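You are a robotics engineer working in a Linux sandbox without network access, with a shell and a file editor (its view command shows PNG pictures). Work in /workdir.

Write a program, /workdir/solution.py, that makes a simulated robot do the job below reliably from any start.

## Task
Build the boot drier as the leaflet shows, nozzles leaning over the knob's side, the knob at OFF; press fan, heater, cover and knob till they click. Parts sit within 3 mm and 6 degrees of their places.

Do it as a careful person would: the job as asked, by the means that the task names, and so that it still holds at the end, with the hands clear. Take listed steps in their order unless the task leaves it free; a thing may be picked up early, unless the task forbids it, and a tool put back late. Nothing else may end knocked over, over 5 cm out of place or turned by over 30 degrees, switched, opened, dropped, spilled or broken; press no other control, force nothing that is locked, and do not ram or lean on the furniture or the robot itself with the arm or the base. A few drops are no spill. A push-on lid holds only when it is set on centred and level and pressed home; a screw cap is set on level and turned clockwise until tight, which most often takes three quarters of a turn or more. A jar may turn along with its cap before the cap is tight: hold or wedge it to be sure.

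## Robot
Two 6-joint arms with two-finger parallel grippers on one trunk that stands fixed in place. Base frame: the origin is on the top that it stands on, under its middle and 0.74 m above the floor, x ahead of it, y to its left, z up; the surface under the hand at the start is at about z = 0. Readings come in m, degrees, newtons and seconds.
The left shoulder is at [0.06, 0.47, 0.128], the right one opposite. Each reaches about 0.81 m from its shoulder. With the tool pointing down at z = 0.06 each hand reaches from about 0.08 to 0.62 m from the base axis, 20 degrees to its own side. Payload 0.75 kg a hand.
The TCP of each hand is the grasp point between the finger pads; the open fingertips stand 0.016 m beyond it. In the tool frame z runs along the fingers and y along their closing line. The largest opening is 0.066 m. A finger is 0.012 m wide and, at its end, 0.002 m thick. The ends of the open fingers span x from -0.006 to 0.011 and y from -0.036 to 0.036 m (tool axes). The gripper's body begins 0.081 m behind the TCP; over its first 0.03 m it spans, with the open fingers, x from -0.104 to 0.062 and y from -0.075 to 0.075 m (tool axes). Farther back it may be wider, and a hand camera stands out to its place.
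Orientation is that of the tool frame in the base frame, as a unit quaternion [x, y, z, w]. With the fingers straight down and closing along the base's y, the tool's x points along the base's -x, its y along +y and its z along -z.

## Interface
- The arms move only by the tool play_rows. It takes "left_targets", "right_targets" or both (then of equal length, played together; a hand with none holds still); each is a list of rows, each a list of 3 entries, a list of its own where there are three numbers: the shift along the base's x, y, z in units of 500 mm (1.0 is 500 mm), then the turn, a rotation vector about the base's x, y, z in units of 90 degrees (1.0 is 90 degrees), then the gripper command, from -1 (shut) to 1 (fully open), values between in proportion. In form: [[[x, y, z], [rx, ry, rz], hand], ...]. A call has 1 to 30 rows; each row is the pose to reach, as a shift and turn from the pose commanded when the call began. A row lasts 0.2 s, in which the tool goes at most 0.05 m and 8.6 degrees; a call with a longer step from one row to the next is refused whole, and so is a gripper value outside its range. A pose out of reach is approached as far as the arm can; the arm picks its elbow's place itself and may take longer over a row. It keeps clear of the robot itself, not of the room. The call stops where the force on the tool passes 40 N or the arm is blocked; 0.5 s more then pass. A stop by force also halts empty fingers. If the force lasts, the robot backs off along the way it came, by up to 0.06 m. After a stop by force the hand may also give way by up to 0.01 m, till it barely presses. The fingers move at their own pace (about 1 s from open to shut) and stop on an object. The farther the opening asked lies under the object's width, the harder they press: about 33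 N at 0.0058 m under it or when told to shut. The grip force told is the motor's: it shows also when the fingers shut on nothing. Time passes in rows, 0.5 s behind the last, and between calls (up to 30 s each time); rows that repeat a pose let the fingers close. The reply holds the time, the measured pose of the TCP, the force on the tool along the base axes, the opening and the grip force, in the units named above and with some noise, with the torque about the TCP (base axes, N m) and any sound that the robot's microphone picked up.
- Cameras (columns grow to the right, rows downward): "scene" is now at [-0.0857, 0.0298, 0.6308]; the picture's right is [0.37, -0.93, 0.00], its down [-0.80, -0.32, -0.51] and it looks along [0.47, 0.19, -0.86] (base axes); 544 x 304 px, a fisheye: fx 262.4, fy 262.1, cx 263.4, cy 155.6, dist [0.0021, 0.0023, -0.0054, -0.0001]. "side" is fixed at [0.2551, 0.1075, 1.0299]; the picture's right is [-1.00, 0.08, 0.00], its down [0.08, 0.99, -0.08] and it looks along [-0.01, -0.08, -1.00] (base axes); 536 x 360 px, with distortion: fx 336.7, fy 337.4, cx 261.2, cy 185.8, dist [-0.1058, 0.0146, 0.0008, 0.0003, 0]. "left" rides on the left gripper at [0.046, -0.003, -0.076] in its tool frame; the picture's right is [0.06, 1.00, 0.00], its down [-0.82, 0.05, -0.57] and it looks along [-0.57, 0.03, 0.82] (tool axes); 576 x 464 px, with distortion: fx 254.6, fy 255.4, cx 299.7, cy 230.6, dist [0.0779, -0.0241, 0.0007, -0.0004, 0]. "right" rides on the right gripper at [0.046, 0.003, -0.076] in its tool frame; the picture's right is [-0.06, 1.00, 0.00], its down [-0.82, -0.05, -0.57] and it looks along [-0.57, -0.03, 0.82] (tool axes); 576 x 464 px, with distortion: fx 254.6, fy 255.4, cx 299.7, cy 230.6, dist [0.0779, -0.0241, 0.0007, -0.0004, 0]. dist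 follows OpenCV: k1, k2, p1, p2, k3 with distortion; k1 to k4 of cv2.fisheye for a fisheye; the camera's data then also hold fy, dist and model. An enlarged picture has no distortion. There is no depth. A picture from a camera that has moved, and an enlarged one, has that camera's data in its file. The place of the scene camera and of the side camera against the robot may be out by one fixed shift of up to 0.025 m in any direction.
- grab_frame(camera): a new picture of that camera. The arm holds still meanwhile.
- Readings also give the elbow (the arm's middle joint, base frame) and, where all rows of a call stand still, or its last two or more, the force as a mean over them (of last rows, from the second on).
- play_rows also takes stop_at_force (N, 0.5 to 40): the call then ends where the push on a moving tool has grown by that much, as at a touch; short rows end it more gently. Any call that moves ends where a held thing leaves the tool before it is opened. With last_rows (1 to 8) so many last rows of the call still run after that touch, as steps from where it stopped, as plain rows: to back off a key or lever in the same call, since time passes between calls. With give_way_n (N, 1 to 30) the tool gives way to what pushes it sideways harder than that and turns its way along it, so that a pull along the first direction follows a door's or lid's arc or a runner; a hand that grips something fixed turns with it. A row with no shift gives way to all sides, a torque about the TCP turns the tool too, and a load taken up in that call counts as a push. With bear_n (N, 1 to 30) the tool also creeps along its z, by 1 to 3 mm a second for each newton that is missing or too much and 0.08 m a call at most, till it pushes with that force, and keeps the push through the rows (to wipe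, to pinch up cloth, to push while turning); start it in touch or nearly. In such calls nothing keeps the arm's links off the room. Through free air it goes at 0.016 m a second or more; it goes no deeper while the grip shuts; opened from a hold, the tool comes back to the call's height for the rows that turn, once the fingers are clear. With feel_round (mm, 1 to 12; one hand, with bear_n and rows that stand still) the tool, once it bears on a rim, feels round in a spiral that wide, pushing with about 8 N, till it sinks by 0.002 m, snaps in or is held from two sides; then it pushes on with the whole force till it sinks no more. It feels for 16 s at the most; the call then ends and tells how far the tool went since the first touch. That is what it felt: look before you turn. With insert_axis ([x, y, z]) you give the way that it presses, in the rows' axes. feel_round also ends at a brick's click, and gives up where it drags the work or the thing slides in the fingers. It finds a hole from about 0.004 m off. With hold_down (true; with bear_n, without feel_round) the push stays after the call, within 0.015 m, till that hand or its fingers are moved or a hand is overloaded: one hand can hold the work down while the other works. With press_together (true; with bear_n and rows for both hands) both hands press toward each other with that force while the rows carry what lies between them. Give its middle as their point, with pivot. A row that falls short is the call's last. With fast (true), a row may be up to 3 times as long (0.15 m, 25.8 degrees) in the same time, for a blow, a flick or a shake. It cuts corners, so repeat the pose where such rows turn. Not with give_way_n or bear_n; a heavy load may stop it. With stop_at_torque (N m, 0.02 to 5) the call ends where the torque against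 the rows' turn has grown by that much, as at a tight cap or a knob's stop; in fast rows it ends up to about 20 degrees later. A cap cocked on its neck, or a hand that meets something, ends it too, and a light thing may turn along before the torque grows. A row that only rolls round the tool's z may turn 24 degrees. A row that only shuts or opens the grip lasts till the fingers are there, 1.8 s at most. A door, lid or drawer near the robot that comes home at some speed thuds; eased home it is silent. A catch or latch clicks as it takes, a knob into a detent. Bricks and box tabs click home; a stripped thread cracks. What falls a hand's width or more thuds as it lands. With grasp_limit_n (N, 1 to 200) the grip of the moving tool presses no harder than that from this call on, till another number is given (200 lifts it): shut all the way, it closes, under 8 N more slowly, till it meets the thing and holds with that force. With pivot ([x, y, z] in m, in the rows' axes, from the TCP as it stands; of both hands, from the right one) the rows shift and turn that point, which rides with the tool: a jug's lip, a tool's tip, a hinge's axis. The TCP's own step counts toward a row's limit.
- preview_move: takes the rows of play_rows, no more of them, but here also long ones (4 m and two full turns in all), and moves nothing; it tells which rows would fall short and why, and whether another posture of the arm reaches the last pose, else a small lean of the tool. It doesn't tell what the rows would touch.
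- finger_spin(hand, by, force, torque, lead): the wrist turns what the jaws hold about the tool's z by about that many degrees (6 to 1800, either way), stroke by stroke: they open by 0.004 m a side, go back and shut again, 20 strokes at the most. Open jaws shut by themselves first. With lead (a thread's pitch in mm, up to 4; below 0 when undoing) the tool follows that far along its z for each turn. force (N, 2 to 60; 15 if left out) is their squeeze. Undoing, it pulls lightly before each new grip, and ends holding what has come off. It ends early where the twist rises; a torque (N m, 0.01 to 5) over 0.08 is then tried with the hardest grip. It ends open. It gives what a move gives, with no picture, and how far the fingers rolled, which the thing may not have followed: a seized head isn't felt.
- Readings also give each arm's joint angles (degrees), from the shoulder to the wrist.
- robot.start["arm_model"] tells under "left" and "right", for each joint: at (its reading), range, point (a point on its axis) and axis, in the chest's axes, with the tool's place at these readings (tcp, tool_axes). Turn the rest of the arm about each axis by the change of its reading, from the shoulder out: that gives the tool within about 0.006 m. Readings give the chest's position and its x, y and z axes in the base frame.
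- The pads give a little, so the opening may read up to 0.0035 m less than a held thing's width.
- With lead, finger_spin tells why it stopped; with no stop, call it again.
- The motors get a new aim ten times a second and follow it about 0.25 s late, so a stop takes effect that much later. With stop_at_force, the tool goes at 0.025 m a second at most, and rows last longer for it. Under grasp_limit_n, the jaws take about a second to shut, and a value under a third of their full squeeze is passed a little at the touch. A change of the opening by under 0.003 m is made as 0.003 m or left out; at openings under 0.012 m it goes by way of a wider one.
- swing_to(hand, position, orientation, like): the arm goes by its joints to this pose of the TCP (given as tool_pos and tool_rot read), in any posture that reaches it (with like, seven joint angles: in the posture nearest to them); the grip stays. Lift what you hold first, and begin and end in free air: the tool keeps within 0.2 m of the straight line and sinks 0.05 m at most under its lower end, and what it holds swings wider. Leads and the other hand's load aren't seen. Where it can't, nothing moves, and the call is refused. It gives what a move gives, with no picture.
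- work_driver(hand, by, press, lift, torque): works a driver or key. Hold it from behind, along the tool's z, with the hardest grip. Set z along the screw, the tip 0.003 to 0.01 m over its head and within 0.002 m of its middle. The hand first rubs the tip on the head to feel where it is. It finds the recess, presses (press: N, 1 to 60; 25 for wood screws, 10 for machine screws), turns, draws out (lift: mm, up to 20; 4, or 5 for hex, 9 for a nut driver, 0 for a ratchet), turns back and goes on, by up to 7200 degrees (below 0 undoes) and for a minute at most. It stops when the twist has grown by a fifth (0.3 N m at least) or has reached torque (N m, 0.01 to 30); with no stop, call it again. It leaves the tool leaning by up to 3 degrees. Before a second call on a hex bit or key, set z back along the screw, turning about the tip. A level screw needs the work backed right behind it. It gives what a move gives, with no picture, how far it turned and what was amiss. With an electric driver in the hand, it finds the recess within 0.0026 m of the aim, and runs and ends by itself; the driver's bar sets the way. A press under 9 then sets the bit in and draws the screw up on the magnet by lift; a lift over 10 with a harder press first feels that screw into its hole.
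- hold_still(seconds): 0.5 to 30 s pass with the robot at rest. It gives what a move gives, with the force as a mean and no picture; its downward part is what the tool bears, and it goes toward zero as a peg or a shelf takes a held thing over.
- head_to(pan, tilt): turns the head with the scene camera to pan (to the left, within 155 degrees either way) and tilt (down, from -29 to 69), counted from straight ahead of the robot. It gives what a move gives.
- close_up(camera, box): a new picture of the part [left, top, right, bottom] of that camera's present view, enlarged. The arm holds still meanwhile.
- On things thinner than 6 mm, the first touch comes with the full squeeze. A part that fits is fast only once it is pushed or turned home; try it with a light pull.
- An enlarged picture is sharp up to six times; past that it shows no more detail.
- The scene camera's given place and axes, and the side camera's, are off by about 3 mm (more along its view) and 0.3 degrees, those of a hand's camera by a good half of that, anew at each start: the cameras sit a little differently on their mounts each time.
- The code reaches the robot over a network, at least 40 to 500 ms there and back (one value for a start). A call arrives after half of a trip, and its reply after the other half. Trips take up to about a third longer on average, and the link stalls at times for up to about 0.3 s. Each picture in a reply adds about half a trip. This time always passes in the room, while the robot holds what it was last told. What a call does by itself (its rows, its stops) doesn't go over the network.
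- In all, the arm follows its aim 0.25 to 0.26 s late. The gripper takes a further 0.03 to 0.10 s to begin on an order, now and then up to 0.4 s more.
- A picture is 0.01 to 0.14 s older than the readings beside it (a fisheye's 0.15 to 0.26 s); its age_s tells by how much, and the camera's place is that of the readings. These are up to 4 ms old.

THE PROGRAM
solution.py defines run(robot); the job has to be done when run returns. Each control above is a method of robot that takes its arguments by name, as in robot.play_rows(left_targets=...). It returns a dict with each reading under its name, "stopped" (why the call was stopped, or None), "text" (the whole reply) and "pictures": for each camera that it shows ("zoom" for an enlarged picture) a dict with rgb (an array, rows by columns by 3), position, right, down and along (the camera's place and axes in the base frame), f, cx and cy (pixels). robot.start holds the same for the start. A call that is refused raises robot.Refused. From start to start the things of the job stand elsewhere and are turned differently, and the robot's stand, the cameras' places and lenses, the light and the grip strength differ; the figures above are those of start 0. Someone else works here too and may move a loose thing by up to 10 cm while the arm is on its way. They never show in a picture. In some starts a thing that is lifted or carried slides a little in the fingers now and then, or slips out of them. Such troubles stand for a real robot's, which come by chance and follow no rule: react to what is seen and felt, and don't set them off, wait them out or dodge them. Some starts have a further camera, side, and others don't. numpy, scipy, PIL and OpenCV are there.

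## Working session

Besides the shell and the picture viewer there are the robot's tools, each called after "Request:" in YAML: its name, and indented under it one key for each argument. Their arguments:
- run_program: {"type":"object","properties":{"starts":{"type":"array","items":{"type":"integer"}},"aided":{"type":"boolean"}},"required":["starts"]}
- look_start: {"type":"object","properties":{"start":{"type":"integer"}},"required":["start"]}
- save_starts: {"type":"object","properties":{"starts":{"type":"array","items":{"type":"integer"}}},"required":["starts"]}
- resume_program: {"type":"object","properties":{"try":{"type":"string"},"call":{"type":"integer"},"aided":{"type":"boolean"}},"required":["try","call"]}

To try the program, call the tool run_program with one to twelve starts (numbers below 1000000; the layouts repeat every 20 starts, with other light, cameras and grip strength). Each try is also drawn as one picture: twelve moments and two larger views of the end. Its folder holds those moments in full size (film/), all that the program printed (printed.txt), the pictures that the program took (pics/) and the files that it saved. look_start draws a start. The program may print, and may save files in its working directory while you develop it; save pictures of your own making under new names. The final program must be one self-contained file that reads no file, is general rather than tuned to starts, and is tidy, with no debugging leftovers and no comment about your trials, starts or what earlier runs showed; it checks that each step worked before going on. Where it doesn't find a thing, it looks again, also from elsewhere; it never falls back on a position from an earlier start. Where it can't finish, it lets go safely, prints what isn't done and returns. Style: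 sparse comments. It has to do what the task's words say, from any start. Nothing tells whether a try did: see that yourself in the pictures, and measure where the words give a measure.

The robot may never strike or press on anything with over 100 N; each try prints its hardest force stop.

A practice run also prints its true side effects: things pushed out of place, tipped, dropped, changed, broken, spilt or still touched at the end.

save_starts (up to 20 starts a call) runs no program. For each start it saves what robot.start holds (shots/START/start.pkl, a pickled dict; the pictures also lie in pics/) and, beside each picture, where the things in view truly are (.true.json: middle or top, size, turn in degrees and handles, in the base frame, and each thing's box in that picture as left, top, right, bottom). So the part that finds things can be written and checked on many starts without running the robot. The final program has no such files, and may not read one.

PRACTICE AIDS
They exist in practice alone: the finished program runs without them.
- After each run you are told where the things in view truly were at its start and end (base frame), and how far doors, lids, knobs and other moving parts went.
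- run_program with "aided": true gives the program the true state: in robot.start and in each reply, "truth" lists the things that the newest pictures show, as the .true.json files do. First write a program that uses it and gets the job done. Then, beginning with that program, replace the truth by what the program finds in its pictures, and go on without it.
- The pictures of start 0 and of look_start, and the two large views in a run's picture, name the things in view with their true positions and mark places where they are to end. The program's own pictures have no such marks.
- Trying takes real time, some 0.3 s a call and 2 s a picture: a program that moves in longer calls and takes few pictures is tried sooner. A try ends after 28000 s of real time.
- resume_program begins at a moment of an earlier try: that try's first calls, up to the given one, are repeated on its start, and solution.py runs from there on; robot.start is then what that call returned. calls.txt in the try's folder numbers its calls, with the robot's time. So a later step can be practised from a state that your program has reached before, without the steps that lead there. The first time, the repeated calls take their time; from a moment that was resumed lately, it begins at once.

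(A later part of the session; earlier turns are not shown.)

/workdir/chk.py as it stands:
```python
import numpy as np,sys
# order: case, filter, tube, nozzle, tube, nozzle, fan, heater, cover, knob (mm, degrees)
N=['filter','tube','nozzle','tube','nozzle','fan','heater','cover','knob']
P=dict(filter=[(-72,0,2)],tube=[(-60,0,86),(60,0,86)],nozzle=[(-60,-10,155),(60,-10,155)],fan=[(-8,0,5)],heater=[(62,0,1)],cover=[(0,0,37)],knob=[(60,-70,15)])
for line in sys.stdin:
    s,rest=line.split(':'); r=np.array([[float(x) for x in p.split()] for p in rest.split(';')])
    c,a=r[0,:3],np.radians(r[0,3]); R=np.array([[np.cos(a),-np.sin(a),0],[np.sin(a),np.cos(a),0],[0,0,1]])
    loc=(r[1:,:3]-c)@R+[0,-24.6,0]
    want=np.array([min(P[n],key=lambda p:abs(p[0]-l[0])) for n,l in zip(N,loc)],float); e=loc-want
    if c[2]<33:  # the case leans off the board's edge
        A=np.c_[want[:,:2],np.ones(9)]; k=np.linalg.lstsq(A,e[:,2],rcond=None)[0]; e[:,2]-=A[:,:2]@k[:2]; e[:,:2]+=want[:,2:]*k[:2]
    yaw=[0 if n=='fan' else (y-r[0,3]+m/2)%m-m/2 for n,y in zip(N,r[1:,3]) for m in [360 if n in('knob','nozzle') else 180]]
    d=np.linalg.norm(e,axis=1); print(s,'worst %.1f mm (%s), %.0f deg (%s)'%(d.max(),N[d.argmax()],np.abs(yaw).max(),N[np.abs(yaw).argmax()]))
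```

Request:
run_program:
  starts: [5000,5002,5003,5004,5011,5016,5017,5018,5005,5013]

```text
start 5000: the program ran to its end; ended at 1280 s after 692 calls; force stops 0; side effects: none; picture: runs/029_start5000/film.png
truly, at the start (base frame, m): drier case middle [0.269, 0.042, 0.034], turned 23.0 degrees; air filter middle [0.41, 0.19, 0.024], turned -90.0 degrees; air tube middle [0.446, -0.273, 0.061], turned 100.0 degrees; toe nozzle middle [0.455, 0.272, 0.04], turned 17.0 degrees; air tube middle [0.374, -0.266, 0.061], turned -155.0 degrees; toe nozzle middle [0.234, -0.273, 0.04], turned -96.0 degrees; fan wheel middle [0.231, 0.214, 0.021], turned 120.0 degrees; heater block middle [0.378, 0.248, 0.015], turned -178.0 degrees; drier cover middle [0.34, -0.165, 0.022], turned 0.0 degrees; timer knob middle [0.305, 0.273, 0.015], turned -54.0 degrees; drier kit board middle [0.34, 0.025, 0.008], turned -90.0 degrees; drier leaflet middle [0.613, 0.127, 0.133], turned -94.0 degrees
truly, at the end (base frame, m): drier case middle [0.269, 0.042, 0.034], turned 23.0 degrees; air filter middle [0.193, 0.037, 0.036], turned -157.0 degrees; air tube middle [0.315, 0.087, 0.12], turned -157.0 degrees; toe nozzle middle [0.319, 0.078, 0.189], turned 23.0 degrees; air tube middle [0.204, 0.042, 0.12], turned 23.0 degrees; toe nozzle middle [0.208, 0.032, 0.189], turned 23.0 degrees; fan wheel middle [0.252, 0.061, 0.039], turned -38.0 degrees; heater block middle [0.317, 0.088, 0.035], turned 23.0 degrees; drier cover middle [0.26, 0.064, 0.071], turned 23.0 degrees; timer knob middle [0.342, 0.023, 0.049], turned 23.0 degrees
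The boot drier is built.

start 5002: the program ran to its end; ended at 1066 s after 696 calls; force stops 0; side effects: none; picture: runs/029_start5002/film.png
truly, at the start (base frame, m): drier case middle [0.287, 0.061, 0.034], turned 171.0 degrees; air filter middle [0.41, 0.19, 0.024], turned -90.0 degrees; air tube middle [0.438, -0.265, 0.061], turned -80.0 degrees; toe nozzle middle [0.428, 0.335, 0.04], turned -108.0 degrees; air tube middle [0.341, -0.256, 0.061], turned -46.0 degrees; toe nozzle middle [0.194, -0.275, 0.039], turned 167.0 degrees; fan wheel middle [0.255, 0.212, 0.021], turned 28.0 degrees; heater block middle [0.423, 0.252, 0.015], turned 175.0 degrees; drier cover middle [0.34, -0.165, 0.022], turned 0.0 degrees; timer knob middle [0.23, 0.332, 0.015], turned 45.0 degrees; drier kit board middle [0.34, 0.025, 0.008], turned -90.0 degrees; drier leaflet middle [0.6, 0.069, 0.133], turned -92.0 degrees
truly, at the end (base frame, m): drier case middle [0.287, 0.061, 0.034], turned 171.0 degrees; air filter middle [0.354, 0.026, 0.036], turned -9.0 degrees; air tube middle [0.224, 0.046, 0.12], turned -9.0 degrees; toe nozzle middle [0.344, 0.038, 0.189], turned 171.0 degrees; air tube middle [0.342, 0.027, 0.12], turned -9.0 degrees; toe nozzle middle [0.225, 0.056, 0.189], turned 171.0 degrees; fan wheel middle [0.291, 0.035, 0.039], turned 81.0 degrees; heater block middle [0.222, 0.046, 0.035], turned 171.0 degrees; drier cover middle [0.283, 0.037, 0.071], turned 171.0 degrees; timer knob middle [0.235, 0.115, 0.049], turned 171.0 degrees
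The boot drier is built.

start 5003: the program ran to its end; ended at 960 s after 572 calls; force stops 0; side effects: none; picture: runs/029_start5003/film.png
truly, at the start (base frame, m): drier case middle [0.313, 0.077, 0.034], turned -178.0 degrees; air filter middle [0.41, 0.19, 0.024], turned -90.0 degrees; air tube middle [0.274, -0.281, 0.061], turned 111.0 degrees; toe nozzle middle [0.413, 0.329, 0.04], turned 95.0 degrees; air tube middle [0.45, -0.27, 0.061], turned 120.0 degrees; toe nozzle middle [0.19, -0.274, 0.038], turned 157.0 degrees; fan wheel middle [0.248, 0.221, 0.021], turned 116.0 degrees; heater block middle [0.41, 0.25, 0.023], turned -90.0 degrees; drier cover middle [0.34, -0.165, 0.022], turned 0.0 degrees; timer knob middle [0.325, 0.286, 0.015], turned 118.0 degrees; drier kit board middle [0.34, 0.025, 0.008], turned -90.0 degrees; drier leaflet middle [0.6, 0.073, 0.133], turned -90.0 degrees
truly, at the end (base frame, m): drier case middle [0.313, 0.077, 0.034], turned -179.0 degrees; air filter middle [0.385, 0.055, 0.036], turned 1.0 degrees; air tube middle [0.254, 0.05, 0.12], turned -179.0 degrees; toe nozzle middle [0.373, 0.063, 0.189], turned -179.0 degrees; air tube middle [0.374, 0.054, 0.12], turned -179.0 degrees; toe nozzle middle [0.254, 0.06, 0.189], turned -179.0 degrees; fan wheel middle [0.322, 0.052, 0.039], turned 1.0 degrees; heater block middle [0.252, 0.051, 0.035], turned 1.0 degrees; drier cover middle [0.314, 0.052, 0.071], turned -179.0 degrees; timer knob middle [0.252, 0.121, 0.049], turned -179.0 degrees
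The boot drier is built.

start 5004: the program ran to its end; ended at 1074 s after 621 calls; force stops 0; side effects: none; picture: runs/029_start5004/film.png
truly, at the start (base frame, m): drier case middle [0.267, 0.033, 0.032], turned -1.0 degrees; air filter middle [0.41, 0.24, 0.024], turned -90.0 degrees; air tube middle [0.43, -0.23, 0.061], turned -90.0 degrees; toe nozzle middle [0.352, 0.351, 0.04], turned -99.0 degrees; air tube middle [0.324, -0.217, 0.061], turned 70.0 degrees; toe nozzle middle [0.26, -0.23, 0.04], turned -90.0 degrees; fan wheel middle [0.262, 0.299, 0.021], turned -141.0 degrees; heater block middle [0.41, 0.3, 0.023], turned -90.0 degrees; drier cover middle [0.34, -0.115, 0.022], turned 0.0 degrees; timer knob middle [0.248, 0.185, 0.015], turned 61.0 degrees; drier kit board middle [0.34, 0.075, 0.008], turned -90.0 degrees; drier leaflet middle [0.596, 0.069, 0.133], turned -91.0 degrees
truly, at the end (base frame, m): drier case middle [0.267, 0.032, 0.032], turned -1.0 degrees; air filter middle [0.195, 0.057, 0.033], turned -1.0 degrees; air tube middle [0.326, 0.056, 0.12], turned -1.0 degrees; toe nozzle middle [0.324, 0.046, 0.189], turned -1.0 degrees; air tube middle [0.206, 0.057, 0.118], turned 179.0 degrees; toe nozzle middle [0.205, 0.047, 0.187], turned -1.0 degrees; fan wheel middle [0.259, 0.056, 0.037], turned -61.0 degrees; heater block middle [0.329, 0.055, 0.035], turned -1.0 degrees; drier cover middle [0.267, 0.056, 0.07], turned 179.0 degrees; timer knob middle [0.326, -0.014, 0.049], turned 0.0 degrees
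The boot drier is built.

start 5011: the program ran to its end; ended at 1005 s after 645 calls; force stops 0; side effects: none; picture: runs/029_start5011/film.png
truly, at the start (base frame, m): drier case middle [0.22, 0.038, 0.034], turned -59.0 degrees; air filter middle [0.41, 0.19, 0.024], turned -90.0 degrees; air tube middle [0.43, -0.28, 0.061], turned -90.0 degrees; toe nozzle middle [0.394, 0.317, 0.04], turned -123.0 degrees; air tube middle [0.365, -0.242, 0.061], turned 11.0 degrees; toe nozzle middle [0.26, -0.28, 0.04], turned -90.0 degrees; fan wheel middle [0.201, 0.245, 0.02], turned -38.0 degrees; heater block middle [0.395, 0.253, 0.015], turned -179.0 degrees; drier cover middle [0.34, -0.165, 0.022], turned 0.0 degrees; timer knob middle [0.294, 0.285, 0.015], turned 17.0 degrees; drier kit board middle [0.34, 0.025, 0.008], turned -90.0 degrees; drier leaflet middle [0.609, -0.058, 0.133], turned -92.0 degrees
truly, at the end (base frame, m): drier case middle [0.222, 0.038, 0.034], turned -59.0 degrees; air filter middle [0.205, 0.113, 0.036], turned 121.0 degrees; air tube middle [0.274, 0.0, 0.12], turned -59.0 degrees; toe nozzle middle [0.204, 0.097, 0.189], turned -58.0 degrees; air tube middle [0.212, 0.102, 0.12], turned 121.0 degrees; toe nozzle middle [0.266, -0.006, 0.189], turned -59.0 degrees; fan wheel middle [0.239, 0.058, 0.039], turned 31.0 degrees; heater block middle [0.275, -0.002, 0.035], turned -59.0 degrees; drier cover middle [0.243, 0.051, 0.071], turned -59.0 degrees; timer knob middle [0.214, -0.037, 0.049], turned -59.0 degrees
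The boot drier is built.

start 5016: the program ran to its end; ended at 914 s after 607 calls; force stops 0; side effects: none; picture: runs/029_start5016/film.png
truly, at the start (base frame, m): drier case middle [0.228, 0.021, 0.032], turned -158.0 degrees; air filter middle [0.41, 0.19, 0.024], turned -90.0 degrees; air tube middle [0.43, -0.28, 0.061], turned -90.0 degrees; toe nozzle middle [0.405, 0.32, 0.04], turned -90.0 degrees; air tube middle [0.355, -0.28, 0.061], turned -90.0 degrees; toe nozzle middle [0.189, -0.282, 0.038], turned -4.0 degrees; fan wheel middle [0.238, 0.329, 0.021], turned 34.0 degrees; heater block middle [0.215, 0.24, 0.015], turned 168.0 degrees; drier cover middle [0.34, -0.165, 0.022], turned 0.0 degrees; timer knob middle [0.349, 0.262, 0.015], turned -115.0 degrees; drier kit board middle [0.34, 0.025, 0.008], turned -90.0 degrees; drier leaflet middle [0.605, 0.019, 0.133], turned -91.0 degrees
truly, at the end (base frame, m): drier case middle [0.228, 0.02, 0.032], turned -158.0 degrees; air filter middle [0.303, 0.026, 0.036], turned -158.0 degrees; air tube middle [0.18, -0.025, 0.118], turned 23.0 degrees; toe nozzle middle [0.174, -0.015, 0.186], turned -157.0 degrees; air tube middle [0.291, 0.021, 0.12], turned 22.0 degrees; toe nozzle middle [0.285, 0.03, 0.189], turned -158.0 degrees; fan wheel middle [0.245, 0.001, 0.038], turned -68.0 degrees; heater block middle [0.18, -0.026, 0.032], turned 22.0 degrees; drier cover middle [0.236, -0.002, 0.07], turned -157.0 degrees; timer knob middle [0.155, 0.04, 0.046], turned -158.0 degrees
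The boot drier is built.

start 5017: the program ran to its end; ended at 944 s after 649 calls; force stops 0; side effects: none; picture: runs/029_start5017/film.png
truly, at the start (base frame, m): drier case middle [0.311, 0.101, 0.034], turned -168.0 degrees; air filter middle [0.41, 0.24, 0.024], turned -90.0 degrees; air tube middle [0.43, -0.23, 0.061], turned -90.0 degrees; toe nozzle middle [0.376, 0.368, 0.04], turned -29.0 degrees; air tube middle [0.33, -0.199, 0.061], turned 136.0 degrees; toe nozzle middle [0.26, -0.23, 0.04], turned -90.0 degrees; fan wheel middle [0.207, 0.27, 0.021], turned -59.0 degrees; heater block middle [0.453, 0.303, 0.015], turned -10.0 degrees; drier cover middle [0.341, -0.072, 0.022], turned 171.0 degrees; timer knob middle [0.303, 0.33, 0.015], turned 172.0 degrees; drier kit board middle [0.34, 0.075, 0.008], turned -90.0 degrees; drier leaflet middle [0.612, 0.107, 0.133], turned -94.0 degrees
truly, at the end (base frame, m): drier case middle [0.31, 0.101, 0.034], turned -168.0 degrees; air filter middle [0.385, 0.092, 0.036], turned 12.0 degrees; air tube middle [0.257, 0.063, 0.12], turned 12.0 degrees; toe nozzle middle [0.372, 0.1, 0.189], turned -169.0 degrees; air tube middle [0.374, 0.09, 0.12], turned -168.0 degrees; toe nozzle middle [0.254, 0.073, 0.189], turned -168.0 degrees; fan wheel middle [0.323, 0.078, 0.039], turned 12.0 degrees; heater block middle [0.255, 0.064, 0.035], turned 12.0 degrees; drier cover middle [0.316, 0.077, 0.071], turned -168.0 degrees; timer knob middle [0.242, 0.132, 0.049], turned -167.0 degrees
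The boot drier is built.

start 5018: the program ran to its end; ended at 1208 s after 682 calls; force stops 0; side effects: none; picture: runs/029_start5018/film.png
truly, at the start (base frame, m): drier case middle [0.32, 0.075, 0.034], turned -90.0 degrees; air filter middle [0.41, 0.24, 0.024], turned -90.0 degrees; air tube middle [0.315, -0.226, 0.061], turned -84.0 degrees; toe nozzle middle [0.405, 0.37, 0.04], turned -90.0 degrees; air tube middle [0.207, 0.013, 0.061], turned -24.0 degrees; toe nozzle middle [0.225, -0.217, 0.04], turned -172.0 degrees; fan wheel middle [0.293, 0.326, 0.021], turned -111.0 degrees; heater block middle [0.231, 0.214, 0.015], turned 178.0 degrees; drier cover middle [0.34, -0.115, 0.022], turned 0.0 degrees; timer knob middle [0.209, 0.336, 0.015], turned -66.0 degrees; drier kit board middle [0.34, 0.075, 0.008], turned -90.0 degrees; drier leaflet middle [0.602, 0.113, 0.133], turned -89.0 degrees
truly, at the end (base frame, m): drier case middle [0.32, 0.075, 0.034], turned -90.0 degrees; air filter middle [0.345, 0.147, 0.036], turned -90.0 degrees; air tube middle [0.344, 0.015, 0.12], turned -90.0 degrees; toe nozzle middle [0.336, 0.134, 0.189], turned -90.0 degrees; air tube middle [0.345, 0.134, 0.12], turned -90.0 degrees; toe nozzle middle [0.333, 0.014, 0.189], turned -90.0 degrees; fan wheel middle [0.345, 0.083, 0.039], turned 90.0 degrees; heater block middle [0.344, 0.013, 0.035], turned 90.0 degrees; drier cover middle [0.345, 0.075, 0.071], turned 90.0 degrees; timer knob middle [0.274, 0.015, 0.049], turned -91.0 degrees
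The boot drier is built.

start 5005: the program ran to its end; ended at 1100 s after 774 calls; force stops 0; side effects: none; picture: runs/029_start5005/film.png
truly, at the start (base frame, m): drier case middle [0.27, -0.026, 0.034], turned -15.0 degrees; air filter middle [0.36, 0.14, 0.024], turned -90.0 degrees; air tube middle [0.399, -0.327, 0.061], turned -18.0 degrees; toe nozzle middle [0.387, 0.212, 0.04], turned -3.0 degrees; air tube middle [0.287, -0.321, 0.061], turned -18.0 degrees; toe nozzle middle [0.182, -0.323, 0.04], turned 105.0 degrees; fan wheel middle [0.208, 0.178, 0.021], turned 19.0 degrees; heater block middle [0.205, 0.255, 0.015], turned -165.0 degrees; drier cover middle [0.29, -0.215, 0.022], turned 0.0 degrees; timer knob middle [0.293, 0.219, 0.015], turned 162.0 degrees; drier kit board middle [0.29, -0.025, 0.008], turned -90.0 degrees; drier leaflet middle [0.557, 0.065, 0.133], turned -95.0 degrees
truly, at the end (base frame, m): drier case middle [0.269, -0.026, 0.034], turned -15.0 degrees; air filter middle [0.205, 0.017, 0.036], turned -15.0 degrees; air tube middle [0.333, -0.018, 0.12], turned -15.0 degrees; toe nozzle middle [0.215, 0.003, 0.189], turned -14.0 degrees; air tube middle [0.217, 0.013, 0.12], turned -14.0 degrees; toe nozzle middle [0.331, -0.027, 0.189], turned -15.0 degrees; fan wheel middle [0.267, 0.0, 0.039], turned 46.0 degrees; heater block middle [0.335, -0.018, 0.035], turned -15.0 degrees; drier cover middle [0.275, -0.002, 0.071], turned -15.0 degrees; timer knob middle [0.306, -0.131, 0.015], turned -49.0 degrees
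Trouble: stopped in row 1 (right hand): the held thing left the tool; the commanded pose is now the measured one
Trouble: no way to hold the knob
Trouble: no way to hold the knob
Trouble: no way to hold the knob
Trouble: no way to hold the knob
Trouble: no way to hold the knob
Trouble: no way to hold the knob
Trouble: no way to hold the knob
Trouble: no way to hold the knob
Trouble: no way to hold the knob
Trouble: no way to hold the knob
Trouble: no way to hold the knob
Not done: knob

start 5013: the program ran to its end; ended at 1157 s after 767 calls; force stops 0; side effects: none; picture: runs/029_start5013/film.png
truly, at the start (base frame, m): drier case middle [0.271, -0.025, 0.034], turned -90.0 degrees; air filter middle [0.36, 0.14, 0.024], turned -90.0 degrees; air tube middle [0.348, -0.303, 0.061], turned -45.0 degrees; toe nozzle middle [0.341, 0.277, 0.04], turned 135.0 degrees; air tube middle [0.274, -0.3, 0.061], turned -10.0 degrees; toe nozzle middle [0.178, -0.314, 0.04], turned 85.0 degrees; fan wheel middle [0.167, 0.155, 0.021], turned -5.0 degrees; heater block middle [0.272, 0.126, 0.015], turned -173.0 degrees; drier cover middle [0.29, -0.215, 0.022], turned 0.0 degrees; timer knob middle [0.148, 0.272, 0.014], turned 126.0 degrees
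truly, at the end (base frame, m): drier case middle [0.271, -0.025, 0.034], turned -90.0 degrees; air filter middle [0.296, 0.047, 0.036], turned 90.0 degrees; air tube middle [0.296, -0.084, 0.12], turned -90.0 degrees; toe nozzle middle [0.286, 0.034, 0.189], turned -90.0 degrees; air tube middle [0.296, 0.035, 0.12], turned -90.0 degrees; toe nozzle middle [0.286, -0.084, 0.189], turned -90.0 degrees; fan wheel middle [0.295, -0.017, 0.039], turned -151.0 degrees; heater block middle [0.295, -0.087, 0.035], turned 90.0 degrees; drier cover middle [0.295, -0.025, 0.071], turned 90.0 degrees; timer knob middle [0.225, -0.085, 0.049], turned -94.0 degrees
The boot drier is built.
```

```bash
cd /workdir && python3 chk.py <<'E'
5000:269 42 34 23;193 37 36 -157;315 87 120 -157;319 78 189 23;204 42 120 23;208 32 189 23;252 61 39 -38;317 88 35 23;260 64 71 23;342 23 49 23
5002:287 61 34 171;354 26 36 -9;224 46 120 -9;344 38 189 171;342 27 120 -9;225 56 189 171;291 35 39 81;222 46 35 171;283 37 71 171;235 115 49 171
5003:313 77 34 -179;385 55 36 1;254 50 120 -179;373 63 189 -179;374 54 120 -179;254 60 189 -179;322 52 39 1;252 51 35 1;314 52 71 -179;252 121 49 -179
5004:267 32 32 -1;195 57 33 -1;326 56 120 -1;324 46 189 -1;206 57 118 179;205 47 187 -1;259 56 37 -61;329 55 35 -1;267 56 70 179;326 -14 49 0
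5011:222 38 34 -59;205 113 36 121;274 0 120 -59;204 97 189 -58;212 102 120 121;266 -6 189 -59;239 58 39 31;275 -2 35 -59;243 51 71 -59;214 -37 49 -59
5016:228 20 32 -158;303 26 36 -158;180 -25 118 23;174 -15 186 -157;291 21 120 22;285 30 189 -158;245 1 38 -68;180 -26 32 22;236 -2 70 -157;155 40 46 -158
5017:310 101 34 -168;385 92 36 12;257 63 120 12;372 100 189 -169;374 90 120 -168;254 73 189 -168;323 78 39 12;255 64 35 12;316 77 71 -168;242 132 49 -167
5018:320 75 34 -90;345 147 36 -90;344 15 120 -90;336 134 189 -90;345 134 120 -90;333 14 189 -90;345 83 39 90;344 13 35 90;345 75 71 90;274 15 49 -91
5005:269 -26 34 -15;205 17 36 -15;333 -18 120 -15;215 3 189 -14;217 13 120 -14;331 -27 189 -15;267 0 39 46;335 -18 35 -15;275 -2 71 -15;306 -131 15 -49
5013:271 -25 34 -90;296 47 36 90;296 -84 120 -90;286 34 189 -90;296 35 120 -90;286 -84 189 -90;295 -17 39 -151;295 -87 35 90;295 -25 71 90;225 -85 49 -94
E
tail -n 90 runs/029_start5005/calls.txt | cut -c1-260; ls runs/029_start5005/pics | tail -n 30; ls src; wc -l src/*; cat mk.sh
```

```text
5000 worst 1.2 mm (tube), 0 deg (filter)
5002 worst 0.8 mm (nozzle), 0 deg (filter)
5003 worst 1.5 mm (nozzle), 0 deg (filter)
5004 worst 1.6 mm (nozzle), 1 deg (knob)
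5011 worst 1.2 mm (filter), 1 deg (nozzle)
5016 worst 2.1 mm (filter), 1 deg (tube)
5017 worst 1.6 mm (tube), 1 deg (nozzle)
5018 worst 1.9 mm (nozzle), 1 deg (knob)
5005 worst 57.6 mm (knob), 34 deg (knob)
5013 worst 1.1 mm (nozzle), 4 deg (knob)
685 1048.8 s head_to
686 1049.9 s hold_still
687 1050.0 s grab_frame
688 1050.2 s close_up
689 1050.3 s close_up
690 1050.5 s close_up
691 1051.4 s close_up
692 1051.6 s close_up
693 1052.2 s close_up
694 1052.6 s close_up
695 1052.8 s close_up
696 1053.0 s close_up
697 1053.2 s close_up
698 1053.4 s close_up
699 1053.6 s close_up
700 1058.0 s head_to
701 1059.1 s hold_still
702 1059.2 s grab_frame
703 1059.4 s close_up
704 1059.5 s close_up
705 1059.7 s close_up
706 1060.5 s close_up
707 1060.7 s close_up
708 1061.3 s close_up
709 1061.7 s close_up
710 1061.9 s close_up
711 1062.1 s close_up
712 1062.3 s close_up
713 1062.5 s close_up
714 1062.6 s close_up
715 1067.1 s head_to
716 1068.2 s hold_still
717 1068.3 s grab_frame
718 1068.5 s close_up
719 1068.7 s close_up
720 1068.9 s close_up
721 1069.7 s close_up
722 1069.9 s close_up
723 1070.5 s close_up
724 1070.9 s close_up
725 1071.1 s close_up
726 1071.3 s close_up
727 1071.5 s close_up
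728 1071.7 s close_up
729 1071.9 s close_up
730 1076.1 s head_to
731 1077.3 s hold_still
732 1077.4 s grab_frame
733 1077.5 s close_up
734 1077.7 s close_up
735 1077.9 s close_up
736 1078.7 s close_up
737 1078.9 s close_up
738 1079.5 s close_up
739 1080.0 s close_up
740 1080.2 s close_up
741 1080.3 s close_up
742 1080.6 s close_up
743 1080.7 s close_up
744 1080.9 s close_up
745 1085.2 s head_to
746 1086.3 s hold_still
747 1086.4 s grab_frame
748 1086.6 s close_up
749 1086.8 s close_up
750 1086.9 s close_up
751 1087.7 s close_up
752 1087.9 s close_up
753 1088.5 s close_up
754 1089.0 s close_up
755 1089.3 s close_up
756 1089.5 s close_up
757 1089.7 s close_up
758 1089.9 s close_up
759 1090.0 s close_up
760 1094.5 s head_to
761 1095.7 s hold_still
762 1095.8 s grab_frame
763 1095.9 s close_up
764 1096.1 s close_up
765 1096.2 s close_up
766 1097.0 s close_up
767 1097.2 s close_up
768 1097.8 s close_up
769 1098.5 s close_up
770 1098.7 s close_up
771 1098.9 s close_up
772 1099.1 s close_up
773 1099.3 s close_up
774 1099.5 s close_up
813_zoom.json
813_zoom.png
814_zoom.json
814_zoom.png
817_scene.json
817_scene.png
818_zoom.json
818_zoom.png
819_zoom.json
819_zoom.png
820_zoom.json
820_zoom.png
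821_zoom.json
821_zoom.png
822_zoom.json
822_zoom.png
823_zoom.json
823_zoom.png
824_zoom.json
824_zoom.png
825_zoom.json
825_zoom.png
826_zoom.json
826_zoom.png
827_zoom.json
827_zoom.png
828_zoom.json
828_zoom.png
829_zoom.json
829_zoom.png
a_geom.py
b_shape.py
c_parts.py
d_vision.py
e_belief.py
f_world.py
g_arm.py
h_plan.py
i_job.py
   85 src/a_geom.py
   72 src/b_shape.py
  179 src/c_parts.py
  240 src/d_vision.py
   93 src/e_belief.py
  313 src/f_world.py
  318 src/g_arm.py
  202 src/h_plan.py
  444 src/i_job.py
 1946 total
cd /workdir; cat src/*.py > solution.py; [ "$1" = final ] || cat zdev.py >> solution.py; python3 -c "import ast;ast.parse(open('solution.py').read())"; python3 -m pyflakes solution.py 2>/dev/null | head
```

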